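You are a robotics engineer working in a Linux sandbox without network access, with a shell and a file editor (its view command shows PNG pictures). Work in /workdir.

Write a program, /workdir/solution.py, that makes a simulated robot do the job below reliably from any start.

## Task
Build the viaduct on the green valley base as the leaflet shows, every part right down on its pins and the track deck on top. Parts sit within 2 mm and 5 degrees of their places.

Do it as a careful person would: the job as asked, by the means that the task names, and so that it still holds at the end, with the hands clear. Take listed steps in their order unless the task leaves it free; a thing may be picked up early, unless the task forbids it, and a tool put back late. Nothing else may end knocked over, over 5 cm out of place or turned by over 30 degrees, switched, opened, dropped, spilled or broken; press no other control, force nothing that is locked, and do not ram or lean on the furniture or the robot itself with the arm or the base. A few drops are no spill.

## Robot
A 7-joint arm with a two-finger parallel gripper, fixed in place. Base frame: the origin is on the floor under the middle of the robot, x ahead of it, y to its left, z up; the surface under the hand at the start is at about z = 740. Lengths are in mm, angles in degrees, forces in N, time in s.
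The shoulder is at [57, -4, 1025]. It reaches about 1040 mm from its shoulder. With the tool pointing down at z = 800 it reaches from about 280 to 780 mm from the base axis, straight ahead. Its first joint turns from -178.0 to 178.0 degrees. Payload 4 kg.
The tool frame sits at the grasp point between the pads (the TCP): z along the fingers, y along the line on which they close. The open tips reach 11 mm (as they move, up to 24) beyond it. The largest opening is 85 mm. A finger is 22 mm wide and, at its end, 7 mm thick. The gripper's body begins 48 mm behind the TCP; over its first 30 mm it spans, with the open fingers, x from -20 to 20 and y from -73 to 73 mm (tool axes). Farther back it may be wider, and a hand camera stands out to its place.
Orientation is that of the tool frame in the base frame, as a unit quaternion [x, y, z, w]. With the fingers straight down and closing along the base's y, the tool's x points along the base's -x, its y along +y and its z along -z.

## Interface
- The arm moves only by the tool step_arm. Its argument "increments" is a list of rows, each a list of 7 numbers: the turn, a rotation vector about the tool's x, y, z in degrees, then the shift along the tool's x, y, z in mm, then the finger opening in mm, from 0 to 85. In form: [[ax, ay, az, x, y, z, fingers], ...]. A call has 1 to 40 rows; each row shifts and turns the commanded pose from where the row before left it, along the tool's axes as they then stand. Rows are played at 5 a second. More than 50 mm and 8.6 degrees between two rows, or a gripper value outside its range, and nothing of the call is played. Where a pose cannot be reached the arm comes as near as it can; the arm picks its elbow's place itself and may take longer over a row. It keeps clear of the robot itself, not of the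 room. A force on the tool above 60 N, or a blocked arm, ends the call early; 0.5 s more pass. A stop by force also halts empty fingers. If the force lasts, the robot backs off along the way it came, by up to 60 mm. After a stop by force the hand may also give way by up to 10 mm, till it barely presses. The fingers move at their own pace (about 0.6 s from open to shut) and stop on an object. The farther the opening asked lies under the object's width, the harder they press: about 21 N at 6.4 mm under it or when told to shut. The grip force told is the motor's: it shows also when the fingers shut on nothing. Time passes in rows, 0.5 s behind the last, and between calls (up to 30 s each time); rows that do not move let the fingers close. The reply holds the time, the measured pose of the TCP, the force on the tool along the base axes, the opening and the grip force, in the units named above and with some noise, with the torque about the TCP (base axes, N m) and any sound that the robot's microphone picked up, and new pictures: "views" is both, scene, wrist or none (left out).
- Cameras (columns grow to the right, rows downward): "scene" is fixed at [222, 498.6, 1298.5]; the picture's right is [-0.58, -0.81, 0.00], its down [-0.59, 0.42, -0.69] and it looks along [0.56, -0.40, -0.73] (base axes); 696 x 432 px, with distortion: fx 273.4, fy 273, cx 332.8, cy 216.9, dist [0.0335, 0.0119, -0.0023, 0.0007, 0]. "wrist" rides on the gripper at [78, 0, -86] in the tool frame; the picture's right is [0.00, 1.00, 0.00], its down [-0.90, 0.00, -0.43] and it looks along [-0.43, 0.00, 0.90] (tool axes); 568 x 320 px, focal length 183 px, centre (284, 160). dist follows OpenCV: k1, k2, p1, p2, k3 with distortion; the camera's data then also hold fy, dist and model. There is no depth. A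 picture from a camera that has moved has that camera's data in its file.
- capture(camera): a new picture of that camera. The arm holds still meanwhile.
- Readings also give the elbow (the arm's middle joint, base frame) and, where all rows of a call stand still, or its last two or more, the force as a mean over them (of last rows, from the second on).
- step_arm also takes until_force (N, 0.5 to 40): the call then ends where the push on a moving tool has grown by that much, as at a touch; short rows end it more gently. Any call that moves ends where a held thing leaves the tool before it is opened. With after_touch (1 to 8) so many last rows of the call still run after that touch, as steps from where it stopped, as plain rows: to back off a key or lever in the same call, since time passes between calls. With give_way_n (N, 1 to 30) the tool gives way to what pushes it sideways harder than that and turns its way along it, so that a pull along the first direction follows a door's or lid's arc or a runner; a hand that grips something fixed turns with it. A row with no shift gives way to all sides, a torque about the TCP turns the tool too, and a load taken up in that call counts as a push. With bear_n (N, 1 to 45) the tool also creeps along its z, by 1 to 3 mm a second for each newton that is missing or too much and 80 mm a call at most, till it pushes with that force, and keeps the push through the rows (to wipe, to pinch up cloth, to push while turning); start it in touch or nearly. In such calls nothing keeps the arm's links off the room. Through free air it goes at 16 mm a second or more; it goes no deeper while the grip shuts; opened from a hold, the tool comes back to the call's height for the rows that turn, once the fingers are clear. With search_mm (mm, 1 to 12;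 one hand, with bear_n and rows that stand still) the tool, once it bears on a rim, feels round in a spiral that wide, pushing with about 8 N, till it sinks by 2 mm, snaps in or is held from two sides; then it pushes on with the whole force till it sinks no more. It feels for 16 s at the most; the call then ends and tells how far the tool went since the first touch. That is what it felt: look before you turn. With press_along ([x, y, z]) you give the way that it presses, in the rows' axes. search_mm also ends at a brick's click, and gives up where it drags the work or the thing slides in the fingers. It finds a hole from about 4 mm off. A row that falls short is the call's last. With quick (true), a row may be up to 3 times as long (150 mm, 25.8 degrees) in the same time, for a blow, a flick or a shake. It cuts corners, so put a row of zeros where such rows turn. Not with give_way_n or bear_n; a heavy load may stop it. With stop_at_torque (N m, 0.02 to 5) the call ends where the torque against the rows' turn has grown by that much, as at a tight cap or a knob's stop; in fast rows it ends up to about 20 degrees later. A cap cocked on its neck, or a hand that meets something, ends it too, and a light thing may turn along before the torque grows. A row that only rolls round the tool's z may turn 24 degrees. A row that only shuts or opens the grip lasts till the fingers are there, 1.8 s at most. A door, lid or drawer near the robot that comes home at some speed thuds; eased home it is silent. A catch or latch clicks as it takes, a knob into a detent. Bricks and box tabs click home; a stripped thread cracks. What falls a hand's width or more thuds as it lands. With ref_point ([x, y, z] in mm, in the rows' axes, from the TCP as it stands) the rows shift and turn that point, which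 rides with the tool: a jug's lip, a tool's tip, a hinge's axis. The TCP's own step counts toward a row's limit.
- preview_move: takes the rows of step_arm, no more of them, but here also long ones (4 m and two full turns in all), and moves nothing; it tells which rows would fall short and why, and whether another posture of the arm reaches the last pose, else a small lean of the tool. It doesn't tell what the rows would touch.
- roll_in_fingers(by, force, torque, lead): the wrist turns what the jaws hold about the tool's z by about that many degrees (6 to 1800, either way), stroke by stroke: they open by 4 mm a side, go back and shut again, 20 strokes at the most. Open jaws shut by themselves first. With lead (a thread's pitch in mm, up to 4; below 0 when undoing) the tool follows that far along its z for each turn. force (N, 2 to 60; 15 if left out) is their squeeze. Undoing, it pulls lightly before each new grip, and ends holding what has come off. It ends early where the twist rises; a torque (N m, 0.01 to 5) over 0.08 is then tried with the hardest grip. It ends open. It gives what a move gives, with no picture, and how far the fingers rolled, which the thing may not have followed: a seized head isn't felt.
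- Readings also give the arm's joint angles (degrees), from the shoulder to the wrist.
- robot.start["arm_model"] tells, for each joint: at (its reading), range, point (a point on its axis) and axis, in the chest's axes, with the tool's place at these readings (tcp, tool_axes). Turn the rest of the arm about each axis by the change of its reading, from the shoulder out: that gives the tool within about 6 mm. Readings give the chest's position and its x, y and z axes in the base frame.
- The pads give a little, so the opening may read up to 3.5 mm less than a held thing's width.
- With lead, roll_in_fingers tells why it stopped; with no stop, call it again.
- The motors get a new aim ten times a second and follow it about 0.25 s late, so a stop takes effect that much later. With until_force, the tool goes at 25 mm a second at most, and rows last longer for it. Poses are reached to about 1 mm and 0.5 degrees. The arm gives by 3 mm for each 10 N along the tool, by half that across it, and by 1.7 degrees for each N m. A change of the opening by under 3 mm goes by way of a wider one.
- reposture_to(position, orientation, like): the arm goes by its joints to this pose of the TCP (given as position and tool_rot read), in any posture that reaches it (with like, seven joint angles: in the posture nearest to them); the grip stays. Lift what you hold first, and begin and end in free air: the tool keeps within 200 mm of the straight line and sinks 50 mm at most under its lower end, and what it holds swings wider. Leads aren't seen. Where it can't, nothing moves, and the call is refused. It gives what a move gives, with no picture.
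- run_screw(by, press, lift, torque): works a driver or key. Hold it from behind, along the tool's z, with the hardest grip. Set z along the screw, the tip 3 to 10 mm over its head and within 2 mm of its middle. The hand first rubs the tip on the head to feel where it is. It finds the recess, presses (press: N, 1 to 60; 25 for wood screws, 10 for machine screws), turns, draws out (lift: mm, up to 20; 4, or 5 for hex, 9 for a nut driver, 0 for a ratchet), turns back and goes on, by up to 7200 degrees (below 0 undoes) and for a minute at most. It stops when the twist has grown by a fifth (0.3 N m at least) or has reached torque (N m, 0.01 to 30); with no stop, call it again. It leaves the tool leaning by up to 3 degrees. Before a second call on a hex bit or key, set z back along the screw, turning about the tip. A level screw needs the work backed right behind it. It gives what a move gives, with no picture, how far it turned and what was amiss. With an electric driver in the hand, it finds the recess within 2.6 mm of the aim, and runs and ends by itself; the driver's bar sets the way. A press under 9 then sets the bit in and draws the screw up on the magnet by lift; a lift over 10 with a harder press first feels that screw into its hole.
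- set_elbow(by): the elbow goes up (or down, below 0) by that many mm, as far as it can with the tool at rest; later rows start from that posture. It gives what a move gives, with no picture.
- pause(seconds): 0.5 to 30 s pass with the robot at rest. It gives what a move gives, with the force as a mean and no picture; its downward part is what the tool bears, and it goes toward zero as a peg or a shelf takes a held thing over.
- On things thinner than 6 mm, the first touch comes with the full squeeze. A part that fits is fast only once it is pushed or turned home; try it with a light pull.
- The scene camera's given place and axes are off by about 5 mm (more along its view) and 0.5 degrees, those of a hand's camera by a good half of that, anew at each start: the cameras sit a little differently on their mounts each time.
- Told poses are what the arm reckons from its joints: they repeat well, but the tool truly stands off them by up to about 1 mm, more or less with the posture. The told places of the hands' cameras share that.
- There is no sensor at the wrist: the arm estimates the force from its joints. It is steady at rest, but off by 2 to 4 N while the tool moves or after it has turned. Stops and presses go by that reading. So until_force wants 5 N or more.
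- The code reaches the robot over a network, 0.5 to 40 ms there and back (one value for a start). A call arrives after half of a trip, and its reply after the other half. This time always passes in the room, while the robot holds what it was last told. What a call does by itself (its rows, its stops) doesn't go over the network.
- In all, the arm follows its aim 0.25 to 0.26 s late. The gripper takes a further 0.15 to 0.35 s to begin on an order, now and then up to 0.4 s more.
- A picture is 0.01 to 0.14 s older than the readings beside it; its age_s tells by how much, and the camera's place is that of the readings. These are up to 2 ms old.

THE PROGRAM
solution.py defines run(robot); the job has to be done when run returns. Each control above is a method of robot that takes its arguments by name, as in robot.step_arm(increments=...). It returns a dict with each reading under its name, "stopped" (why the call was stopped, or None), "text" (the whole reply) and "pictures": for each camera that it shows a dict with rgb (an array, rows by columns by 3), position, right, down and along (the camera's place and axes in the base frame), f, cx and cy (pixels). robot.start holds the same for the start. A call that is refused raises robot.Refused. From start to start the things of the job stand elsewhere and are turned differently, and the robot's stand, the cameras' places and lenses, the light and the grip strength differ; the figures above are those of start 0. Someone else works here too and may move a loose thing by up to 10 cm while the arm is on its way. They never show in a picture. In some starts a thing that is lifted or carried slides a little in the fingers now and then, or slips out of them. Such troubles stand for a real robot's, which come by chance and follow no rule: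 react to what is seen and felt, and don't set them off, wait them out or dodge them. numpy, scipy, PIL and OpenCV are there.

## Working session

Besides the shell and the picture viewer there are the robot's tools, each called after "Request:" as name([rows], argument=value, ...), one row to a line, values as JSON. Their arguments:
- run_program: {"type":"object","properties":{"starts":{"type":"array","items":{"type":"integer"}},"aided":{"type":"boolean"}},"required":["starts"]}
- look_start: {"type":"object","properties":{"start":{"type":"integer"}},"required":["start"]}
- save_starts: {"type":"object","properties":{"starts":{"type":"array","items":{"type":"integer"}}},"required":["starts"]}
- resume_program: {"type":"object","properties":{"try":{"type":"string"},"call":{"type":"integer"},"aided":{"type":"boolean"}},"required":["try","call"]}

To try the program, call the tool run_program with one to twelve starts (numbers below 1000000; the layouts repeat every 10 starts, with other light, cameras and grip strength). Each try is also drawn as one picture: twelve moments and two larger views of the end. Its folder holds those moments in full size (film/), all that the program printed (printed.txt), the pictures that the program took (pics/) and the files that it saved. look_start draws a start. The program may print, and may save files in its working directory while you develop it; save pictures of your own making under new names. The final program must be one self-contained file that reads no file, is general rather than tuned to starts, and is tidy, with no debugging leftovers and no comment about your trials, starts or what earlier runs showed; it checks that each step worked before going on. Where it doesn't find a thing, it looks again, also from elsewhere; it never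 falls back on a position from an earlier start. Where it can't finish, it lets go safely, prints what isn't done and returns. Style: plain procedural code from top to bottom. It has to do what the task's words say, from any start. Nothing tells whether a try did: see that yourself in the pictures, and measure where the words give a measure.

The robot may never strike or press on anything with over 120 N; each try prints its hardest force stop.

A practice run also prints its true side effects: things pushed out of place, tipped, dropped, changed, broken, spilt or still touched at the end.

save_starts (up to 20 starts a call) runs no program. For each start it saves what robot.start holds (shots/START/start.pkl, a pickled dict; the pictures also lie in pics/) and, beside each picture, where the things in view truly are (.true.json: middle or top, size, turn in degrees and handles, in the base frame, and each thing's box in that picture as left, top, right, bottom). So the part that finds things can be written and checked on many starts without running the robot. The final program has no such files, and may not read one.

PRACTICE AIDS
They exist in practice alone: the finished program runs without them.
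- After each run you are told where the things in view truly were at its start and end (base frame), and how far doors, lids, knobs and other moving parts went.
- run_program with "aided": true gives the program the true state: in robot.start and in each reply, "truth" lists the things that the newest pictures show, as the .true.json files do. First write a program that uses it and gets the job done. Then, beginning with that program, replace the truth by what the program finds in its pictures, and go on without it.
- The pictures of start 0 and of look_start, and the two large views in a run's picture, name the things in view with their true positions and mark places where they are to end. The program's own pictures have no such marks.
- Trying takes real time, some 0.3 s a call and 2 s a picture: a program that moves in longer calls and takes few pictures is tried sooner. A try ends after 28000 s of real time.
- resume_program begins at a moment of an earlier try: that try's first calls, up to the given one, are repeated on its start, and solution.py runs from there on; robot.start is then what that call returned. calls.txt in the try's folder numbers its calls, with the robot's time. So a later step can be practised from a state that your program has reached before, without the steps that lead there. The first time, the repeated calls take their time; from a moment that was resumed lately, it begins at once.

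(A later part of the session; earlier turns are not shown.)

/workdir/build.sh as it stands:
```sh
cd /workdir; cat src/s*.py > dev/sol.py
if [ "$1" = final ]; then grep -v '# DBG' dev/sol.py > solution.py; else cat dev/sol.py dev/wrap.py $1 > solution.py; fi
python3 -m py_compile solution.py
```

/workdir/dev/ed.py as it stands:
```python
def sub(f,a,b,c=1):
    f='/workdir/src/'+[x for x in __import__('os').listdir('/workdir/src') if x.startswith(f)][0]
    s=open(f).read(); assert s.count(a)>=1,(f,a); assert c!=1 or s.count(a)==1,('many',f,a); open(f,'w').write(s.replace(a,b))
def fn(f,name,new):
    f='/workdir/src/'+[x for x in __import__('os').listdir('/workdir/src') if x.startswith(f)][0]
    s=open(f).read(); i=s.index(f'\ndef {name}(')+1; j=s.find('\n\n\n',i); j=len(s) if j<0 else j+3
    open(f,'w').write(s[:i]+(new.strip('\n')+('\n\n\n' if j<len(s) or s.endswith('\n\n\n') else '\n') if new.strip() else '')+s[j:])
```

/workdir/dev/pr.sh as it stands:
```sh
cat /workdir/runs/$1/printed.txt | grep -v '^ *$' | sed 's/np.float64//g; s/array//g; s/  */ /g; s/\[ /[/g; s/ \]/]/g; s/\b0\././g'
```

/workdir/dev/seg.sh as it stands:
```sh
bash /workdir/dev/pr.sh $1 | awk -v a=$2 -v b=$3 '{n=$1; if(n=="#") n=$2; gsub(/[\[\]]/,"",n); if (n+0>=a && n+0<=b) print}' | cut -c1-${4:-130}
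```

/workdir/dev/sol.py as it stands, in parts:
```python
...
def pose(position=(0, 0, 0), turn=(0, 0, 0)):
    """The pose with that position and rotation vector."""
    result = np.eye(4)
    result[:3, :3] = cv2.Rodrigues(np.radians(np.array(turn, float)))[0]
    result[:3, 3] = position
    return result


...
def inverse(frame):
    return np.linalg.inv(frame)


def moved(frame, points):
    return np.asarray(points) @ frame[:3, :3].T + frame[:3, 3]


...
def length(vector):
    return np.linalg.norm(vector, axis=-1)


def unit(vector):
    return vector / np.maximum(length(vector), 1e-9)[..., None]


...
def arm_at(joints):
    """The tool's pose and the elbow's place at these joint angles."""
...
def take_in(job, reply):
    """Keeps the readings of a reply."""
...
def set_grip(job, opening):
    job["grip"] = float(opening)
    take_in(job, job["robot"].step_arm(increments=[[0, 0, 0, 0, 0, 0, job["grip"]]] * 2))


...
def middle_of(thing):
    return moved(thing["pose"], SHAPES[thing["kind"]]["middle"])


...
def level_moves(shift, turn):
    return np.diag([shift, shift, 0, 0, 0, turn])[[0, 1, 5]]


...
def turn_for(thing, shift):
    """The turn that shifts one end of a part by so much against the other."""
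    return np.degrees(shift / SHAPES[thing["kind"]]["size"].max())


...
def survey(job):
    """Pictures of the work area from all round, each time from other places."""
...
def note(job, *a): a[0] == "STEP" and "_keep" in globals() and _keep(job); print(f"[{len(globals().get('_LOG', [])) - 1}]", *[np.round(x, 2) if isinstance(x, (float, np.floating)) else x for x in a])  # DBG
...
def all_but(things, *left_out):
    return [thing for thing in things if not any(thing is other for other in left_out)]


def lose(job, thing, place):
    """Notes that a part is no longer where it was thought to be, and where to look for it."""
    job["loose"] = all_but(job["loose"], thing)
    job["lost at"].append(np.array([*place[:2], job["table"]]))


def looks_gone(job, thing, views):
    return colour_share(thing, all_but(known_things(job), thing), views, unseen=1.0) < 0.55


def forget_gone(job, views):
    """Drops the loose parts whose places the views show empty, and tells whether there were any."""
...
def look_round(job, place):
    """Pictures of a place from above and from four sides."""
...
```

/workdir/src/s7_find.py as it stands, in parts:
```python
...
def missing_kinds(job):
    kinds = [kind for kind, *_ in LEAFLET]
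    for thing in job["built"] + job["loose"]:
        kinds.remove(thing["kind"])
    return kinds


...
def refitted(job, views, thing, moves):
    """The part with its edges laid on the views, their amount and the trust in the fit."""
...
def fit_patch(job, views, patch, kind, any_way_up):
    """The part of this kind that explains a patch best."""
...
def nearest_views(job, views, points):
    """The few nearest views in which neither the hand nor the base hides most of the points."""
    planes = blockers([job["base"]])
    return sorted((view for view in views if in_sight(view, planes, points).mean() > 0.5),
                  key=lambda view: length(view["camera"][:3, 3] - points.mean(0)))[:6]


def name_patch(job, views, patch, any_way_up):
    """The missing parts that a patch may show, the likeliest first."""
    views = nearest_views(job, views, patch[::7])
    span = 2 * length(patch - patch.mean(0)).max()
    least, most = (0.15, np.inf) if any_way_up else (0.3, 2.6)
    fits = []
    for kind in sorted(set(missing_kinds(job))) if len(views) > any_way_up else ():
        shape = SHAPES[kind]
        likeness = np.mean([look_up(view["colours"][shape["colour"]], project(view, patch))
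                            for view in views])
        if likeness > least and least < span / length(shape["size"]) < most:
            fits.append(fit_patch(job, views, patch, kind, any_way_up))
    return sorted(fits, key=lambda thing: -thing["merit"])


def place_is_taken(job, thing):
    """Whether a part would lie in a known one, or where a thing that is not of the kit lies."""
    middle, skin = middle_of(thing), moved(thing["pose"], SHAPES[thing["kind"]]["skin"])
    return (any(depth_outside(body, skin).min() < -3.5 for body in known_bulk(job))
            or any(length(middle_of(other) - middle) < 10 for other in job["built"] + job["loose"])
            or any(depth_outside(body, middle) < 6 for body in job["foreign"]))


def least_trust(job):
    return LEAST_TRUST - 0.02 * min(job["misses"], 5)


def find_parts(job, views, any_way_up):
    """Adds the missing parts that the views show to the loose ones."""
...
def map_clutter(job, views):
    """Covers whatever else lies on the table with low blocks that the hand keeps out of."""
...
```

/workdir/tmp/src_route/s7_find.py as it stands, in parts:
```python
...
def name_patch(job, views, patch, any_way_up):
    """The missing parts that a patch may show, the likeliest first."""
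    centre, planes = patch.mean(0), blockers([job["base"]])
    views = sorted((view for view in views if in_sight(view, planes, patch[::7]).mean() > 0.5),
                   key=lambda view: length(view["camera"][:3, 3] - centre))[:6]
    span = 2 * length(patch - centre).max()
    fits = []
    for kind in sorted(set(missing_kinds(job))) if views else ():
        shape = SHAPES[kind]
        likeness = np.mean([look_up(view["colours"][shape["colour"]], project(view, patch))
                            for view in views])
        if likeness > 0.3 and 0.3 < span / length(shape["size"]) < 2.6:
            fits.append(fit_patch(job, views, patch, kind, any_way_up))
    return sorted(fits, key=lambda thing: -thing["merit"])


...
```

```bash
cd /workdir/dev; cat > e10.py <<'EOF'
from ed import *
sub('s7','''            fits.append(fit_patch(job, views, patch, kind, any_way_up))
''','''            fits += [fit_patch(job, views, patch, kind, way) for way in {False, any_way_up}]
''')
sub('s7','if len(views) > any_way_up else','if views else')
fn('s9','review','''
def close_views(job, views, thing):
    return [view for view in nearest_views(job, views, middle_of(thing)[None])
            if length(view["camera"][:3, 3] - middle_of(thing)) < 380]


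def review(job, views):
    """Checks the loose parts and finds those that have moved. Gives the ones only glimpsed."""
    forget_gone(job, views)
    for thing in list(job["loose"]):
        near = close_views(job, views, thing)
        if len(near) > 1:
            fit = refitted(job, near, thing, [level_moves(2, turn_for(thing, 3))])
            if fit["trust"] < max(least_trust(job), 0.75 * thing["trust"]):
                note(job, "MOVED", thing["kind"], middle_of(thing), thing["trust"], fit["trust"])  # DBG
                lose(job, thing, middle_of(thing))
    count = len(job["loose"])
    find_parts(job, views, True)
    return [thing for thing in job["loose"][count:] if len(close_views(job, views, thing)) < 3]
''')
fn('s9','search','''
def look_closer(job, thing):
    """Finds a part anew in pictures that centre on it. If they tell nothing, it keeps its pose."""
    job["loose"] = all_but(job["loose"], thing)
    views = look_round(job, np.array([*middle_of(thing)[:2], job["table"]]))
    review(job, views)
    if (thing["kind"] in missing_kinds(job)
            and not (place_is_taken(job, thing) or looks_gone(job, thing, views))):
        job["loose"].append(thing)
    note(job, "closer", len(views), missing_kinds(job), [(t["kind"], middle_of(t), t["pose"][2, :3], round(t["trust"], 2)) for t in job["loose"][-1:]])  # DBG


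def search(job, kind):
    """Looks for lost parts where they were last seen and, if that fails, all over."""
    if not job["lost at"] and any(thing["kind"] == kind for thing in job["loose"]):
        return
    set_grip(job, 0)
    glimpsed = []
    for _ in range(4):
        if job["lost at"] and missing_kinds(job):
            glimpsed += review(job, look_round(job, job["lost at"].pop(0)))
            note(job, "searched", len(glimpsed), missing_kinds(job), [(t["kind"], middle_of(t), t["pose"][2, :3], round(t["trust"], 2)) for t in job["loose"][-1:]])  # DBG
    if missing_kinds(job):
        views = survey(job)
        glimpsed += review(job, views)
        map_clutter(job, views)
        note(job, "surveyed", len(views), missing_kinds(job), [(t["kind"], middle_of(t), t["pose"][2, :3], round(t["trust"], 2)) for t in job["loose"][-1:]])  # DBG
    for thing in glimpsed:
        look_closer(job, thing)
    job["lost at"] = []
''')
EOF
python3 e10.py && cd .. && bash build.sh && cat dev/xd.py && cat dev/wrap.py && cat dev/ev.sh
```

```text
_swing0 = swing
_rng = None
def swing(job, tool, joints, halvings=2):
    t = job["held"]
    if t and halvings == 2 and "step" in t and t["step"] not in _dropped and _rng.random() < 0.4:
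        _dropped.add(t["step"])
        now = np.array(job["reply"]["joint angles"]); f = _rng.uniform(0.15, 1.0)
        q = now + f * (joints - now)
        _swing0(job, arm_at(q)[0], q)
        way = unit((tool[:3, 3] - job["tool"][:3, 3]) * (1, 1, 0)) * min(25, length((tool - job["tool"])[:2, 3]) / 3) @ job["tool"][:3, :3]
        take_in(job, job["robot"].step_arm(increments=[[0, 0, 0, *map(float, way), min(job["opening"] + 6, 85)]] * 3))
        note(job, "TESTDROP", t["kind"], moved(inverse(job["front"]), job["tool"][:3, 3]).round())
        job["reply"] = dict(job["reply"], stopped="test")
        return False
    if t and "step" in t: _dropped.add(t["step"])
    return _swing0(job, tool, joints, halvings)
_dropped = set()
_run0 = _run
def _run(robot):
    global _rng
    _rng = np.random.default_rng(int(np.asarray(robot.start["pictures"]["wrist"]["rgb"]).sum()))
    _run0(robot)


# ======== development wrapper
import pickle as _pk, time as _time, traceback as _tb
_run = run
_LOG = []
_JOBS = {}
def _keep(job): _JOBS[len(_LOG) - 1] = _pk.dumps({k: v for k, v in job.items() if k not in ('robot', 'reply', 'hand points', 'dbg', 'dbg2')})
def _restore(robot, text):
    import base64, zlib
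    job = _pk.loads(zlib.decompress(base64.b64decode(text))); job.update({'robot': robot, 'hand points': {}}); take_in(job, robot.start); return job
_KNOWN = {'stopped','text','t','position','tool_rot','contact_force','torque','gripper_width','grip_force','joint angles','elbow','chest position','chest axes','truth','pictures','mean force','stops so far','hardest press of base, trunk or arm so far',"joints allow a turn about the tool's z of"}
class _Rec:
    def __init__(s, r): s.r = r; s.start = r.start; s.Refused = r.Refused; _LOG.append(('start', {}, r.start))
    def __getattr__(s, n):
        def f(**k):
            try: o = getattr(s.r, n)(**k)
            except s.r.Refused as e:
                _LOG.append((n, k, str(e))); print('#', len(_LOG) - 1, 'REFUSED', n, str(e)[:300]); raise
            _LOG.append((n, k, o))
            x = {a: b for a, b in o.items() if a not in _KNOWN and 'as much as was asked' not in (o.get('stopped') or '')}
            if x or (o.get('stopped') and 'as much as was asked' not in o['stopped']): print('#', len(_LOG) - 1, n, o.get('t'), o.get('stopped'), x)
            if n == 'reposture_to' and np.abs(np.array(o['joint angles']) - k['like']).max() > 15: print('#', len(_LOG) - 1, 'POSTURE', np.round(k['like']), o['joint angles'])
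            return o
        return f
def run(robot):
    np.set_printoptions(precision=2, suppress=True, linewidth=200)
    t0 = _time.time(); c0 = _time.process_time()
    try: _run(_Rec(robot))
    except Exception: print(_tb.format_exc())
    _pk.dump(_LOG, open('log.pkl', 'wb')); _pk.dump(_JOBS, open('jobs.pkl', 'wb'))
    print('real', round(_time.time() - t0), 'cpu', round(_time.process_time() - c0), 'pics', sum(1 for l in _LOG if isinstance(l[2], dict) and l[2].get('pictures')))
    print(' ' * 3000)
for r in /workdir/runs/$1*; do r=${r##*/}; echo "== $r"; bash /workdir/dev/pr.sh $r | grep -E "SLIP|GONE|MOVED|BAD|NO |park|shove|None|surveyed|PUSH|False|route|REFUSED|POSTURE|Error|line|DROP|thud${2:+|$2}" | grep -v 'seated? deck.*\.0$' | sed "s/[(),']//g" | cut -c1-${3:-110}; done
```

Request:
run_program(starts=[60,61,62,63,64,65,66,67,68,69])

```text
start 60: the program ran to its end; ended at 939 s after 462 calls; force stops 0; side effects: none; picture: runs/023_start60/film.png
truly, at the start (base frame, mm): stone abutment middle [608.0, -348.0, 771.0], turned 78.0 degrees; stone abutment middle [449.0, 127.0, 771.0], turned 11.0 degrees; pier footing middle [418.0, -9.0, 751.0], turned -155.0 degrees; short stone pier middle [540.0, -314.0, 763.0], turned -162.0 degrees; pier cap middle [437.0, 64.0, 748.0], turned -19.0 degrees; pier footing middle [491.0, 247.0, 751.0], turned 87.0 degrees; tall stone pier middle [664.0, -215.0, 775.0], turned 65.0 degrees; pier cap middle [642.0, -42.0, 748.0], turned -87.0 degrees; pier footing middle [691.0, 41.0, 751.0], turned 82.0 degrees; medium stone pier middle [688.0, -118.0, 769.0], turned -159.0 degrees; pier cap middle [591.0, -93.0, 748.0], turned 100.0 degrees; girder span middle [713.0, 231.0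, 748.0], turned 14.0 degrees; girder span middle [589.0, 90.0, 748.0], turned -96.0 degrees; girder span middle [438.0, -190.0, 748.0], turned 24.0 degrees; girder span middle [421.0, -110.0, 748.0], turned -158.0 degrees; track deck middle [535.0, -56.0, 748.0], turned -91.0 degrees
truly, at the end (base frame, mm): stone abutment middle [770.0, -248.0, 831.0], turned -89.0 degrees; stone abutment middle [770.0, 133.0, 831.0], turned 90.0 degrees; pier footing middle [770.0, -57.0, 763.0], turned 90.0 degrees; short stone pier middle [770.0, 32.0, 813.0], turned 90.0 degrees; pier cap middle [770.0, -148.0, 836.0], turned 89.0 degrees; pier footing middle [770.0, 32.0, 787.0], turned 90.0 degrees; tall stone pier middle [770.0, -58.0, 801.0], turned 90.0 degrees; pier cap middle [770.0, -58.0, 836.0], turned -90.0 degrees; pier footing middle [770.0, -148.0, 775.0], turned 90.0 degrees; medium stone pier middle [770.0, -148.0, 807.0], turned 90.0 degrees; pier cap middle [770.0, 33.0, 836.0], turned 90.0 degrees; girder span middle [770.0, -102.0, 848.0], turned -90.0 degrees; girder span middle [770.0, -193.0, 848.0], turned 90.0 degrees; girder span middle [770.0, 78.0, 848.0], turned -90.0 degrees; girder span middle [770.0, -12.0, 848.0], turned -90.0 degrees; track deck middle [770.0, -56.0, 857.0], turned -90.0 degrees

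start 61: the program ran to its end; ended at 878 s after 412 calls; force stops 0; side effects: none; picture: runs/023_start61/film.png
truly, at the start (base frame, mm): stone abutment middle [606.0, -172.0, 771.0], turned -38.0 degrees; stone abutment middle [616.0, 162.0, 771.0], turned -178.0 degrees; pier footing middle [399.0, 251.0, 751.0], turned -94.0 degrees; short stone pier middle [703.0, -209.0, 763.0], turned 86.0 degrees; pier cap middle [623.0, -101.0, 748.0], turned 10.0 degrees; pier footing middle [458.0, 359.0, 751.0], turned -129.0 degrees; tall stone pier middle [567.0, -234.0, 775.0], turned -102.0 degrees; pier cap middle [541.0, 410.0, 748.0], turned -175.0 degrees; pier footing middle [587.0, 36.0, 751.0], turned -118.0 degrees; medium stone pier middle [540.0, -110.0, 769.0], turned 94.0 degrees; pier cap middle [558.0, 103.0, 748.0], turned -62.0 degrees; girder span middle [364.0, 149.0, 748.0], turned 120.0 degrees; girder span middle [644.0, 276.0, 748.0], turned -128.0 degrees; girder span middle [402.0, -63.0, 748.0], turned 66.0 degrees; girder span middle [378.0, -197.0, 748.0], turned 60.0 degrees; track deck middle [492.0, 43.0, 748.0], turned -90.0 degrees
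truly, at the end (base frame, mm): stone abutment middle [720.0, -147.0, 831.0], turned -90.0 degrees; stone abutment middle [720.0, 233.0, 831.0], turned 90.0 degrees; pier footing middle [720.0, 133.0, 787.0], turned -90.0 degrees; short stone pier middle [720.0, 133.0, 813.0], turned 90.0 degrees; pier cap middle [720.0, 43.0, 836.0], turned 89.0 degrees; pier footing middle [720.0, -47.0, 775.0], turned -90.0 degrees; tall stone pier middle [720.0, 43.0, 801.0], turned -90.0 degrees; pier cap middle [720.0, -47.0, 836.0], turned 90.0 degrees; pier footing middle [720.0, 43.0, 763.0], turned -90.0 degrees; medium stone pier middle [720.0, -47.0, 807.0], turned -90.0 degrees; pier cap middle [720.0, 133.0, 836.0], turned 90.0 degrees; girder span middle [720.0, -2.0, 848.0], turned -90.0 degrees; girder span middle [720.0, -92.0, 848.0], turned 90.0 degrees; girder span middle [720.0, 178.0, 848.0], turned -90.0 degrees; girder span middle [720.0, 88.0, 848.0], turned -90.0 degrees; track deck middle [720.0, 44.0, 857.0], turned 90.0 degrees

start 62: the program ran to its end; ended at 791 s after 400 calls; force stops 0; side effects: none; picture: runs/023_start62/film.png
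truly, at the start (base frame, mm): stone abutment middle [569.0, -217.0, 771.0], turned -122.0 degrees; stone abutment middle [475.0, 232.0, 771.0], turned 69.0 degrees; pier footing middle [599.0, 337.0, 751.0], turned -135.0 degrees; short stone pier middle [352.0, -234.0, 763.0], turned -45.0 degrees; pier cap middle [792.0, 285.0, 748.0], turned -23.0 degrees; pier footing middle [408.0, -10.0, 751.0], turned 176.0 degrees; tall stone pier middle [374.0, -111.0, 775.0], turned 71.0 degrees; pier cap middle [540.0, 176.0, 748.0], turned 163.0 degrees; pier footing middle [600.0, 94.0, 751.0], turned -93.0 degrees; medium stone pier middle [597.0, -114.0, 769.0], turned 110.0 degrees; pier cap middle [446.0, -289.0, 748.0], turned 178.0 degrees; girder span middle [618.0, 208.0, 748.0], turned -56.0 degrees; girder span middle [602.0, -38.0, 748.0], turned 20.0 degrees; girder span middle [349.0, 103.0, 748.0], turned 39.0 degrees; girder span middle [551.0, -308.0, 748.0], turned 33.0 degrees; track deck middle [492.0, -7.0, 748.0], turned -90.0 degrees
truly, at the end (base frame, mm): stone abutment middle [720.0, 183.0, 831.0], turned 90.0 degrees; stone abutment middle [720.0, -197.0, 831.0], turned -90.0 degrees; pier footing middle [720.0, -97.0, 775.0], turned -90.0 degrees; short stone pier middle [720.0, 83.0, 813.0], turned 90.0 degrees; pier cap middle [720.0, -7.0, 836.0], turned 90.0 degrees; pier footing middle [720.0, -7.0, 763.0], turned 90.0 degrees; tall stone pier middle [720.0, -7.0, 801.0], turned 90.0 degrees; pier cap middle [720.0, 83.0, 836.0], turned -91.0 degrees; pier footing middle [720.0, 83.0, 787.0], turned -90.0 degrees; medium stone pier middle [720.0, -97.0, 807.0], turned 90.0 degrees; pier cap middle [720.0, -97.0, 836.0], turned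 -90.0 degrees; girder span middle [720.0, -52.0, 848.0], turned 90.0 degrees; girder span middle [720.0, 38.0, 848.0], turned 90.0 degrees; girder span middle [720.0, 128.0, 848.0], turned 90.0 degrees; girder span middle [720.0, -142.0, 848.0], turned 90.0 degrees; track deck middle [720.0, -6.0, 857.0], turned -90.0 degrees

start 63: the program ran to its end; ended at 891 s after 432 calls; force stops 0; side effects: none; picture: runs/023_start63/film.png
truly, at the start (base frame, mm): stone abutment middle [506.0, -377.0, 771.0], turned -166.0 degrees; stone abutment middle [569.0, -174.0, 771.0], turned 79.0 degrees; pier footing middle [603.0, -385.0, 751.0], turned -34.0 degrees; short stone pier middle [243.0, -437.0, 763.0], turned -117.0 degrees; pier cap middle [702.0, -194.0, 748.0], turned -16.0 degrees; pier footing middle [732.0, -293.0, 751.0], turned 39.0 degrees; tall stone pier middle [362.0, -274.0, 775.0], turned -118.0 degrees; pier cap middle [346.0, -667.0, 748.0], turned -140.0 degrees; pier footing middle [654.0, -295.0, 751.0], turned 55.0 degrees; medium stone pier middle [294.0, -635.0, 769.0], turned -117.0 degrees; pier cap middle [222.0, -491.0, 748.0], turned 137.0 degrees; girder span middle [462.0, -178.0, 748.0], turned 65.0 degrees; girder span middle [584.0, -261.0, 748.0], turned 32.0 degrees; girder span middle [421.0, -463.0, 748.0], turned -9.0 degrees; girder span middle [288.0, -293.0, 748.0], turned 112.0 degrees; track deck middle [406.0, -355.0, 748.0], turned -134.0 degrees
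truly, at the end (base frame, mm): stone abutment middle [440.0, -649.0, 831.0], turned -135.0 degrees; stone abutment middle [709.0, -380.0, 831.0], turned 45.0 degrees; pier footing middle [511.0, -578.0, 775.0], turned 45.0 degrees; short stone pier middle [639.0, -451.0, 813.0], turned 46.0 degrees; pier cap middle [638.0, -451.0, 836.0], turned 47.0 degrees; pier footing middle [575.0, -514.0, 763.0], turned 45.0 degrees; tall stone pier middle [575.0, -515.0, 801.0], turned -135.0 degrees; pier cap middle [511.0, -578.0, 836.0], turned -136.0 degrees; pier footing middle [638.0, -451.0, 787.0], turned 45.0 degrees; medium stone pier middle [511.0, -578.0, 807.0], turned -135.0 degrees; pier cap middle [575.0, -514.0, 836.0], turned -135.0 degrees; girder span middle [543.0, -546.0, 848.0], turned -135.0 degrees; girder span middle [606.0, -482.0, 848.0], turned 45.0 degrees; girder span middle [670.0, -419.0, 848.0], turned -135.0 degrees; girder span middle [479.0, -609.0, 848.0], turned -135.0 degrees; track deck middle [575.0, -514.0, 857.0], turned 45.0 degrees

start 64: the program ran to its end; ended at 917 s after 421 calls; force stops 0; side effects: none; picture: runs/023_start64/film.png
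truly, at the start (base frame, mm): stone abutment middle [390.0, -193.0, 771.0], turned 147.0 degrees; stone abutment middle [626.0, 319.0, 771.0], turned -164.0 degrees; pier footing middle [556.0, 245.0, 751.0], turned 125.0 degrees; short stone pier middle [418.0, -73.0, 763.0], turned 109.0 degrees; pier cap middle [437.0, 358.0, 748.0], turned -133.0 degrees; pier footing middle [604.0, -60.0, 751.0], turned 103.0 degrees; tall stone pier middle [324.0, -97.0, 775.0], turned -178.0 degrees; pier cap middle [711.0, 309.0, 748.0], turned 50.0 degrees; pier footing middle [591.0, 78.0, 751.0], turned -174.0 degrees; medium stone pier middle [650.0, 134.0, 769.0], turned -62.0 degrees; pier cap middle [374.0, 35.0, 748.0], turned 95.0 degrees; girder span middle [401.0, 232.0, 748.0], turned 51.0 degrees; girder span middle [647.0, 52.0, 748.0], turned -84.0 degrees; girder span middle [521.0, -214.0, 748.0], turned -16.0 degrees; girder span middle [563.0, -140.0, 748.0], turned -31.0 degrees; track deck middle [477.0, 103.0, 748.0], turned -90.0 degrees
truly, at the end (base frame, mm): stone abutment middle [720.0, -147.0, 831.0], turned -89.0 degrees; stone abutment middle [720.0, 233.0, 831.0], turned 90.0 degrees; pier footing middle [720.0, 133.0, 787.0], turned 90.0 degrees; short stone pier middle [720.0, 133.0, 813.0], turned -90.0 degrees; pier cap middle [720.0, 133.0, 836.0], turned 89.0 degrees; pier footing middle [720.0, 43.0, 763.0], turned 90.0 degrees; tall stone pier middle [720.0, 43.0, 801.0], turned -90.0 degrees; pier cap middle [720.0, -47.0, 836.0], turned 90.0 degrees; pier footing middle [720.0, -47.0, 775.0], turned 90.0 degrees; medium stone pier middle [721.0, -47.0, 807.0], turned 90.0 degrees; pier cap middle [720.0, 43.0, 836.0], turned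 -90.0 degrees; girder span middle [720.0, 178.0, 848.0], turned -90.0 degrees; girder span middle [720.0, -92.0, 848.0], turned 90.0 degrees; girder span middle [720.0, -2.0, 848.0], turned 90.0 degrees; girder span middle [720.0, 88.0, 848.0], turned 90.0 degrees; track deck middle [720.0, 44.0, 857.0], turned 90.0 degrees

start 65: the program ran to its end; ended at 1199 s after 585 calls; force stops 0; side effects: none; picture: runs/023_start65/film.png
truly, at the start (base frame, mm): stone abutment middle [448.0, -155.0, 771.0], turned 5.0 degrees; stone abutment middle [629.0, 359.0, 771.0], turned -176.0 degrees; pier footing middle [780.0, 318.0, 751.0], turned 3.0 degrees; short stone pier middle [654.0, -243.0, 763.0], turned 141.0 degrees; pier cap middle [478.0, 43.0, 748.0], turned -75.0 degrees; pier footing middle [649.0, 75.0, 751.0], turned 79.0 degrees; tall stone pier middle [731.0, -205.0, 775.0], turned -37.0 degrees; pier cap middle [673.0, -99.0, 748.0], turned 24.0 degrees; pier footing middle [647.0, 243.0, 751.0], turned -18.0 degrees; medium stone pier middle [616.0, -143.0, 769.0], turned -95.0 degrees; pier cap middle [535.0, -183.0, 748.0], turned 31.0 degrees; girder span middle [675.0, 1.0, 748.0], turned -30.0 degrees; girder span middle [441.0, 293.0, 748.0], turned -175.0 degrees; girder span middle [395.0, 68.0, 748.0], turned -29.0 degrees; girder span middle [456.0, -62.0, 748.0], turned 154.0 degrees; track deck middle [557.0, 113.0, 748.0], turned -92.0 degrees
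truly, at the end (base frame, mm): stone abutment middle [770.0, 233.0, 831.0], turned 90.0 degrees; stone abutment middle [770.0, -147.0, 831.0], turned -90.0 degrees; pier footing middle [770.0, -47.0, 775.0], turned 90.0 degrees; short stone pier middle [770.0, 133.0, 813.0], turned 90.0 degrees; pier cap middle [770.0, 43.0, 836.0], turned -90.0 degrees; pier footing middle [770.0, 43.0, 763.0], turned 90.0 degrees; tall stone pier middle [770.0, 43.0, 801.0], turned 90.0 degrees; pier cap middle [770.0, -47.0, 836.0], turned -90.0 degrees; pier footing middle [770.0, 133.0, 787.0], turned 90.0 degrees; medium stone pier middle [770.0, -47.0, 807.0], turned 90.0 degrees; pier cap middle [770.0, 133.0, 836.0], turned -90.0 degrees; girder span middle [770.0, -92.0, 848.0], turned -90.0 degrees; girder span middle [770.0, 89.0, 848.0], turned -90.0 degrees; girder span middle [770.0, 178.0, 848.0], turned -90.0 degrees; girder span middle [770.0, -2.0, 848.0], turned 90.0 degrees; track deck middle [770.0, 43.0, 857.0], turned -90.0 degrees

start 66: the program ran to its end; ended at 914 s after 444 calls; force stops 0; side effects: none; picture: runs/023_start66/film.png
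truly, at the start (base frame, mm): stone abutment middle [795.0, -266.0, 771.0], turned 22.0 degrees; stone abutment middle [361.0, 102.0, 771.0], turned 108.0 degrees; pier footing middle [513.0, 265.0, 751.0], turned 58.0 degrees; short stone pier middle [318.0, -243.0, 763.0], turned -23.0 degrees; pier cap middle [704.0, -307.0, 748.0], turned -179.0 degrees; pier footing middle [433.0, 48.0, 751.0], turned -129.0 degrees; tall stone pier middle [371.0, -128.0, 775.0], turned -11.0 degrees; pier cap middle [582.0, 201.0, 748.0], turned 166.0 degrees; pier footing middle [594.0, 62.0, 751.0], turned 152.0 degrees; medium stone pier middle [644.0, -170.0, 769.0], turned -174.0 degrees; pier cap middle [449.0, -68.0, 748.0], turned 145.0 degrees; girder span middle [689.0, 196.0, 748.0], turned 47.0 degrees; girder span middle [602.0, -40.0, 748.0], turned 25.0 degrees; girder span middle [572.0, -227.0, 748.0], turned 121.0 degrees; girder span middle [424.0, -305.0, 748.0], turned 118.0 degrees; track deck middle [505.0, -63.0, 748.0], turned -90.0 degrees
truly, at the end (base frame, mm): stone abutment middle [720.0, -247.0, 831.0], turned -90.0 degrees; stone abutment middle [720.0, 133.0, 831.0], turned 90.0 degrees; pier footing middle [720.0, -57.0, 763.0], turned -90.0 degrees; short stone pier middle [720.0, 33.0, 813.0], turned 90.0 degrees; pier cap middle [720.0, -147.0, 836.0], turned -90.0 degrees; pier footing middle [720.0, -147.0, 775.0], turned 90.0 degrees; tall stone pier middle [720.0, -57.0, 801.0], turned -90.0 degrees; pier cap middle [720.0, -57.0, 836.0], turned -90.0 degrees; pier footing middle [720.0, 33.0, 787.0], turned -90.0 degrees; medium stone pier middle [720.0, -147.0, 807.0], turned -90.0 degrees; pier cap middle [720.0, 33.0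, 836.0], turned 90.0 degrees; girder span middle [720.0, -192.0, 848.0], turned 90.0 degrees; girder span middle [721.0, 78.0, 848.0], turned 90.0 degrees; girder span middle [720.0, -102.0, 848.0], turned 90.0 degrees; girder span middle [720.0, -11.0, 848.0], turned 90.0 degrees; track deck middle [720.0, -57.0, 857.0], turned -90.0 degrees

start 67: the program ran to its end; ended at 922 s after 446 calls; force stops 0; side effects: none; picture: runs/023_start67/film.png
truly, at the start (base frame, mm): stone abutment middle [463.0, 14.0, 771.0], turned 24.0 degrees; stone abutment middle [791.0, 287.0, 771.0], turned 57.0 degrees; pier footing middle [441.0, 160.0, 751.0], turned -89.0 degrees; short stone pier middle [538.0, -290.0, 763.0], turned 148.0 degrees; pier cap middle [507.0, -117.0, 748.0], turned -8.0 degrees; pier footing middle [429.0, 226.0, 751.0], turned 101.0 degrees; tall stone pier middle [422.0, -115.0, 775.0], turned -84.0 degrees; pier cap middle [663.0, -4.0, 748.0], turned 4.0 degrees; pier footing middle [631.0, 286.0, 751.0], turned 118.0 degrees; medium stone pier middle [638.0, -202.0, 769.0], turned -69.0 degrees; pier cap middle [769.0, -254.0, 748.0], turned -39.0 degrees; girder span middle [662.0, 99.0, 748.0], turned -102.0 degrees; girder span middle [719.0, 228.0, 748.0], turned 5.0 degrees; girder span middle [412.0, -211.0, 748.0], turned 17.0 degrees; girder span middle [676.0, -82.0, 748.0], turned 156.0 degrees; track deck middle [563.0, -27.0, 748.0], turned -88.0 degrees
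truly, at the end (base frame, mm): stone abutment middle [770.0, -197.0, 831.0], turned -90.0 degrees; stone abutment middle [770.0, 183.0, 831.0], turned 90.0 degrees; pier footing middle [770.0, -7.0, 763.0], turned -90.0 degrees; short stone pier middle [770.0, 83.0, 813.0], turned -89.0 degrees; pier cap middle [770.0, -7.0, 836.0], turned 90.0 degrees; pier footing middle [770.0, 83.0, 787.0], turned 90.0 degrees; tall stone pier middle [770.0, -7.0, 801.0], turned 90.0 degrees; pier cap middle [770.0, 83.0, 836.0], turned -89.0 degrees; pier footing middle [770.0, -97.0, 775.0], turned 90.0 degrees; medium stone pier middle [770.0, -97.0, 807.0], turned 90.0 degrees; pier cap middle [770.0, -97.0, 836.0], turned -90.0 degrees; girder span middle [770.0, 38.0, 848.0], turned -90.0 degrees; girder span middle [770.0, -142.0, 848.0], turned -90.0 degrees; girder span middle [770.0, 128.0, 848.0], turned -90.0 degrees; girder span middle [770.0, -52.0, 848.0], turned -90.0 degrees; track deck middle [770.0, -6.0, 857.0], turned -90.0 degrees

start 68: the program ran to its end; ended at 1062 s after 513 calls; force stops 0; side effects: none; picture: runs/023_start68/film.png
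truly, at the start (base frame, mm): stone abutment middle [450.0, -42.0, 771.0], turned 55.0 degrees; stone abutment middle [477.0, 204.0, 771.0], turned -41.0 degrees; pier footing middle [613.0, 119.0, 751.0], turned -8.0 degrees; short stone pier middle [622.0, 44.0, 763.0], turned -174.0 degrees; pier cap middle [693.0, -75.0, 748.0], turned -99.0 degrees; pier footing middle [818.0, 336.0, 751.0], turned -42.0 degrees; tall stone pier middle [591.0, -60.0, 775.0], turned -164.0 degrees; pier cap middle [723.0, -208.0, 748.0], turned -154.0 degrees; pier footing middle [477.0, 66.0, 751.0], turned -139.0 degrees; medium stone pier middle [687.0, 64.0, 769.0], turned -132.0 degrees; pier cap middle [381.0, 48.0, 748.0], turned -68.0 degrees; girder span middle [609.0, 266.0, 748.0], turned 160.0 degrees; girder span middle [548.0, 358.0, 748.0], turned 22.0 degrees; girder span middle [646.0, -196.0, 748.0], turned -110.0 degrees; girder span middle [438.0, -170.0, 748.0], turned -154.0 degrees; track deck middle [542.0, 43.0, 748.0], turned -90.0 degrees
truly, at the end (base frame, mm): stone abutment middle [770.0, -147.0, 831.0], turned -90.0 degrees; stone abutment middle [770.0, 233.0, 831.0], turned 90.0 degrees; pier footing middle [770.0, 43.0, 763.0], turned -90.0 degrees; short stone pier middle [770.0, 133.0, 813.0], turned 90.0 degrees; pier cap middle [770.0, 43.0, 836.0], turned -90.0 degrees; pier footing middle [770.0, -47.0, 775.0], turned -90.0 degrees; tall stone pier middle [770.0, 43.0, 801.0], turned -90.0 degrees; pier cap middle [770.0, -47.0, 836.0], turned 90.0 degrees; pier footing middle [770.0, 133.0, 787.0], turned 90.0 degrees; medium stone pier middle [770.0, -47.0, 807.0], turned 90.0 degrees; pier cap middle [770.0, 133.0, 836.0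], turned -90.0 degrees; girder span middle [770.0, 178.0, 848.0], turned -90.0 degrees; girder span middle [770.0, 88.0, 848.0], turned 90.0 degrees; girder span middle [770.0, -2.0, 848.0], turned -90.0 degrees; girder span middle [770.0, -92.0, 848.0], turned -90.0 degrees; track deck middle [770.0, 43.0, 857.0], turned -90.0 degrees

start 69: the program ran to its end; ended at 979 s after 463 calls; force stops 0; side effects: none; picture: runs/023_start69/film.png
truly, at the start (base frame, mm): stone abutment middle [447.0, -141.0, 771.0], turned 167.0 degrees; stone abutment middle [579.0, 53.0, 771.0], turned -170.0 degrees; pier footing middle [777.0, 176.0, 751.0], turned 46.0 degrees; short stone pier middle [568.0, -402.0, 763.0], turned -124.0 degrees; pier cap middle [602.0, -121.0, 748.0], turned 38.0 degrees; pier footing middle [645.0, -8.0, 751.0], turned -174.0 degrees; tall stone pier middle [579.0, -240.0, 775.0], turned -103.0 degrees; pier cap middle [361.0, -119.0, 748.0], turned -153.0 degrees; pier footing middle [671.0, 177.0, 751.0], turned 10.0 degrees; medium stone pier middle [618.0, -301.0, 769.0], turned 12.0 degrees; pier cap middle [651.0, -243.0, 748.0], turned -163.0 degrees; girder span middle [427.0, 160.0, 748.0], turned 151.0 degrees; girder span middle [378.0, 30.0, 748.0], turned -81.0 degrees; girder span middle [444.0, -308.0, 748.0], turned 168.0 degrees; girder span middle [392.0, -201.0, 748.0], turned 176.0 degrees; track deck middle [510.0, -70.0, 748.0], turned -90.0 degrees
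truly, at the end (base frame, mm): stone abutment middle [720.0, -298.0, 831.0], turned -90.0 degrees; stone abutment middle [720.0, 83.0, 831.0], turned 90.0 degrees; pier footing middle [720.0, -107.0, 763.0], turned 90.0 degrees; short stone pier middle [720.0, -17.0, 813.0], turned 90.0 degrees; pier cap middle [720.0, -107.0, 836.0], turned -90.0 degrees; pier footing middle [720.0, -198.0, 775.0], turned 90.0 degrees; tall stone pier middle [720.0, -107.0, 801.0], turned 90.0 degrees; pier cap middle [720.0, -17.0, 836.0], turned -91.0 degrees; pier footing middle [720.0, -17.0, 787.0], turned -90.0 degrees; medium stone pier middle [720.0, -197.0, 807.0], turned -90.0 degrees; pier cap middle [720.0, -197.0, 836.0], turned 90.0 degrees; girder span middle [720.0, -62.0, 848.0], turned 90.0 degrees; girder span middle [720.0, -243.0, 848.0], turned -90.0 degrees; girder span middle [720.0, 27.0, 848.0], turned 90.0 degrees; girder span middle [720.0, -152.0, 848.0], turned 90.0 degrees; track deck middle [720.0, -106.0, 857.0], turned 90.0 degrees
```

```bash
cd /workdir; cp -r src tmp/src_023; bash dev/ev.sh 023 "closer|real " 130
```

```text
== 023_start60
[35] GONE abutment [449.84 125.9 769.41] .0
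[35] NO PICK
[63] STEP abutment 190 park abutment [608. -349.] [. . 1.] 1.0
[78] parked 1.45
[359] parked 1.8
real 1047 cpu 120 pics 123
== 023_start61
[140] parked 1.4
[345] route 0 [851 900 925]
[384] route 0 [882 860 923]
[408] route 0 [882 860 923]
real 987 cpu 98 pics 105
== 023_start62
[35] GONE abutment [474.89 231.83 769.7] .0
[35] NO PICK
[142] route 0 [855 860 855]
[369] route 0 [900 860 922]
[395] route 0 [900 860 922]
real 896 cpu 93 pics 99
== 023_start63
[54] GONE abutment [506.34 -375.85 769.7] .0
[54] NO PICK
[121] STEP footing 90 park footing [603. -383.] [. . 1.] 3.0
[134] parked 1.57
[160] MOVED deck [406.97 -354.02 748.7] .6 .0
[170] closer 5 [] [deck [406.65 -353.77 748.7] [. . 1.] .68]
real 983 cpu 119 pics 115
== 023_start64
[35] GONE abutment [390.54 -192.95 769.7] .0
[35] NO PICK
[36] route 0 [855 860 897]
[74] route 0 [900 900 890]
[306] STEP girder 135 park girder [647. 53.] [. . 1.] 6.2
[319] parked 1.56
[393] route 0 [882 860 925]
[417] route 0 [882 860 925]
real 1023 cpu 108 pics 110
== 023_start65
[103] STEP footing 90 park footing [779. 316.] [. . 1.] 7.9
[111] BAD GRIP
[140] STEP footing 90 park footing [781. 324.] [. . 1.] 4.9
[156] parked 1.65
# 193 POSTURE [-4. 70. . 21. -. 88. 4.] [4.6 58.3 1.1 45.8 -.8 75.6 -4.2]
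[194] SLIPPED [721.7 51.3 859.1]
[195] route 0 [859 860 875]
[227] closer 5 [] [footing [617.03 137.1  746.92] [. . 1.] .81]
[266] parked 2.6
[472] SLIPPED [671. 1.6 886.7]
[494] MOVED deck [556.67 113.37 748.42] .54 .0
[504] closer 5 [] [deck [556.03 112.16 748.42] [. . 1.] .55]
[553] route 0 [900 860 917]
[580] route 0 [900 860 917]
real 1233 cpu 152 pics 159
== 023_start66
[212] STEP cap 90 park cap [704. -307.] [. . 1.] 5.5
[227] parked 1.43
[307] parked 4.8
real 1011 cpu 113 pics 116
== 023_start67
[217] STEP cap 90 shove cap [770. -253.] [. . 1.] 4.6
[240] route 0 [857 860 883]
[307] parked 3.5
real 997 cpu 117 pics 115
== 023_start68
[35] GONE abutment [476.63 203.4 769.52] .0
[35] NO PICK
# 184 step_arm 395.8 None {heard: thud}
# 185 POSTURE [-4. 70. . 16. -. 93. 4.] [5.8 51.1 1.3 49.1 -.6 80.0 -44.8]
[186] SLIPPED [693.4 58.6 923.3]
[209] MOVED deck [542.13 42.7 748.52] .74 .0
[219] closer 5 [] [deck [541.83 42.66 748.52] [. . 1.] .8]
[219] STEP medium pier 90 park medium pier [670. 19.] [1. . .] .5
[231] parked .85
[257] STEP medium pier 90 park medium pier [409. 263.] [-1. . .] 3.0
[272] parked 4.69
[276] route 0 [850 900 875]
[482] route 0 [900 860 920]
[508] route 0 [900 860 920]
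real 1149 cpu 156 pics 137
== 023_start69
[107] STEP footing 90 park footing [645. -8.] [. . 1.] 2.8
[122] parked 2.04
[137] route 0 [853 860 885]
[149] route 0 [885 860 855]
[359] parked 3.8
real 1046 cpu 109 pics 116
```

```bash
cd /workdir; cat dev/drops.py | head -40; cat dev/pr.sh; for r in runs/0{0,1,2}*; do r=${r##*/}; case $r in 017*) continue;; esac; bash dev/pr.sh $r 2>/dev/null | grep -E "STEP|SLIP" | grep -B1 SLIP | grep STEP | awk -v r=$r '{print r, $3, $4}' ; done | sed "s/[(),']//g" | awk '{print $2}' | sort | uniq -c
```

```text
import re,sys,glob
for f in sorted(glob.glob(f'/workdir/runs/{sys.argv[1]}_*/printed.txt')):
    print(f.split('/')[-2],end=''); on=False
    for l in open(f):
        if 'Traceback' in l or 'blocked' in l: print('\n !!',l[:100].strip(),end='')
        if 'is built' in l: print('\n BUILT',end='')
        m=re.match(r'\[(\d+)\] +(\S+) ?(.*)',l)
        if not m: continue
        i,w,r=m.groups()
        if w=='TESTDROP': print('\n ',i,re.sub(r'[ .]+',' ',r),end=' '); on=True; t=int(i)
        elif w=='SLIPPED' and not(on and int(i)<=t+1): print('\n ',i,'REAL',end=' '); on=True; t=0
        elif on:
            if w=='STEP': print({'fit':'F','park':'P','shove':'S','None':'0'}[r.split(') ')[1].split()[0]],end='')
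            elif w in('surveyed','searched'): print(('V' if w=='surveyed' else 's')+('' if '[] [' in r else '?'),end='')
            elif w in('BAD','NO','GONE'): print(w[0].lower(),end='')
            elif w=='lowered' and abs(float(r.split(']')[1].split()[0]))<2: print(' ok',i,end=''); on=False
    print()
cat /workdir/runs/$1/printed.txt | grep -v '^ *$' | sed 's/np.float64//g; s/array//g; s/  */ /g; s/\[ /[/g; s/ \]/]/g; s/\b0\././g'
      5 abutment
      4 cap
      1 deck
      7 footing
      4 girder
      1 medium
      1 short
      4 tall
```

```bash
cd /workdir; bash dev/seg.sh 023_start65 100 160 | cut -c1-200; bash dev/seg.sh 023_start68 205 300 | cut -c1-200
```

```text
[103] seated? footing [-.37 -.32 . . . .42] True .69 .66
[103] STEP ('footing', 90) park ('footing', ([779., 316.]), ([., ., 1.]), (7.9))
[107] look [-.22 -.23 -.07] .77
[111] grip 16.8 45.65
[111] BAD GRIP
[126] CHECK 4
[126] seated? abutment [-1.25 .01 . . . .31] True .62 .61
[126] seated? abutment [.38 .07 . . . 1.08] True .54 .54
[126] seated? footing [.44 -.06 . . . -.04] True .78 .78
[126] seated? footing [-.11 -.4 . . . -.08] True .74 .73
[140] searched 0 [] [('footing', ([781.45, 323.63, 746.92]), ([., ., 1.]), (.76))]
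[140] STEP ('footing', 90) park ('footing', ([781., 324.]), ([., ., 1.]), (4.9))
[145] look [-.5 .07 .5] .74
[149] grip 56.0 56.0
[156] parked 1.65
[209] MOVED deck [542.13 42.7 748.52] .74 .0
[209] searched 1 [] [('medium pier', ([670.08, 19.45, 749.02]), ([1., ., .]), (.8))]
[219] closer 5 [] [('deck', ([541.83, 42.66, 748.52]), ([., ., 1.]), (.8))]
[219] STEP ('medium pier', 90) park ('medium pier', ([670., 19.]), ([1., ., .]), (.5))
[222] look [. -.08 -.] .79
[226] grip 31.9 32.0
[231] parked .85
[245] CHECK 4
[245] seated? abutment [.03 .25 . . . -.07] True .81 .8
[245] seated? abutment [.39 .15 . . . -.08] True .74 .72
[245] seated? footing [.03 -.21 . . . .01] True .82 .81
[245] seated? footing [.28 .14 . . . -.12] True .8 .71
[245] seated? footing [-.17 -.25 . . . .1] True .87 .87
[245] seated? pier [.04 .35 . . . .04] True .82 .77
[245] seated? pier [.3 -.01 . . . .05] True .81 .76
[257] searched 0 [] [('medium pier', ([409.4 , 262.88, 749.02]), ([-1., ., .]), (.72))]
[257] STEP ('medium pier', 90) park ('medium pier', ([409., 263.]), ([-1., ., .]), (3.0))
[260] look [-. -.01 -.] .77
[264] grip 31.9 32.0
[272] parked 4.69
[276] route 0 [850, 900, 875]
[286] CHECK 4
[286] seated? abutment [. .19 . . . -.12] True .8 .79
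[286] seated? abutment [.43 .19 . . . -.04] True .75 .75
[286] seated? footing [-.05 -.16 . . . -.08] True .83 .82
[286] seated? footing [.38 .06 . . . -.02] True .76 .68
[286] seated? footing [-.21 -.27 . . . .13] True .87 .87
[286] seated? pier [.06 .37 . . . -.04] True .82 .78
[286] seated? pier [.28 -.04 . . . .13] True .8 .75
[298] searched 0 [] [('medium pier', ([410.34, 262.05, 765.02]), ([., ., 1.]), (.63))]
[298] STEP ('medium pier', 90) fit ('medium pier', ([410., 262.]), ([., ., 1.]), (.3))
```

```bash
cd /workdir/dev; python3 - <<'EOF'
from ed import *
sub('s9','''            if fit["trust"] < max(least_trust(job), 0.75 * thing["trust"]):''','''            if 0 < fit["trust"] < max(least_trust(job), 0.75 * thing["trust"]):''')
EOF
cat > xd2.py <<'EOF'
_swing0 = swing
_rng = None
def swing(job, tool, joints, halvings=3):
    t = job["held"]
    if t and halvings == 3 and "step" in t and _dropped.count(t["step"]) < (2 if t["kind"] == "deck" else 1):
        _dropped.append(t["step"])
        if t["kind"] == "deck" or _rng.random() < 0.08:
            now = np.array(job["reply"]["joint angles"]); f = _rng.uniform(0.05, 0.95)
            q = now + f * (joints - now)
            _swing0(job, arm_at(q)[0], q)
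            way = unit((tool[:3, 3] - job["tool"][:3, 3]) * (1, 1, 0)) * min(25, length((tool - job["tool"])[:2, 3]) / 3) @ job["tool"][:3, :3]
            take_in(job, job["robot"].step_arm(increments=[[0, 0, 0, *map(float, way), min(job["opening"] + 6, 85)]] * 3))
            note(job, "TESTDROP", t["kind"], moved(inverse(job["front"]), job["tool"][:3, 3]).round())
            job["reply"] = dict(job["reply"], stopped="test")
            return False
    return _swing0(job, tool, joints, halvings)
_dropped = []
_run0 = _run
def _run(robot):
    global _rng
    _rng = np.random.default_rng(int(np.asarray(robot.start["pictures"]["wrist"]["rgb"]).sum()))
    _run0(robot)
EOF
cd ..; bash build.sh dev/xd2.py; grep -l "SLIP" runs/*/printed.txt | while read f; do r=$(basename $(dirname $f)); bash dev/pr.sh $r | grep -E "STEP|SLIP|searched|TESTDROP" | grep -A3 -E "STEP \('deck'" | grep -E "SLIP|searched|DROP" | sed "s/^/$r /" | cut -c1-170; done | head -20
```

```text
012_start23 [445] SLIPPED [406.4 -355.4 854.6]
012_start23 [456] searched 5 [] [('deck', ([404.89, -353.6 , 748.3]), ([., ., 1.]), (.64))]
```

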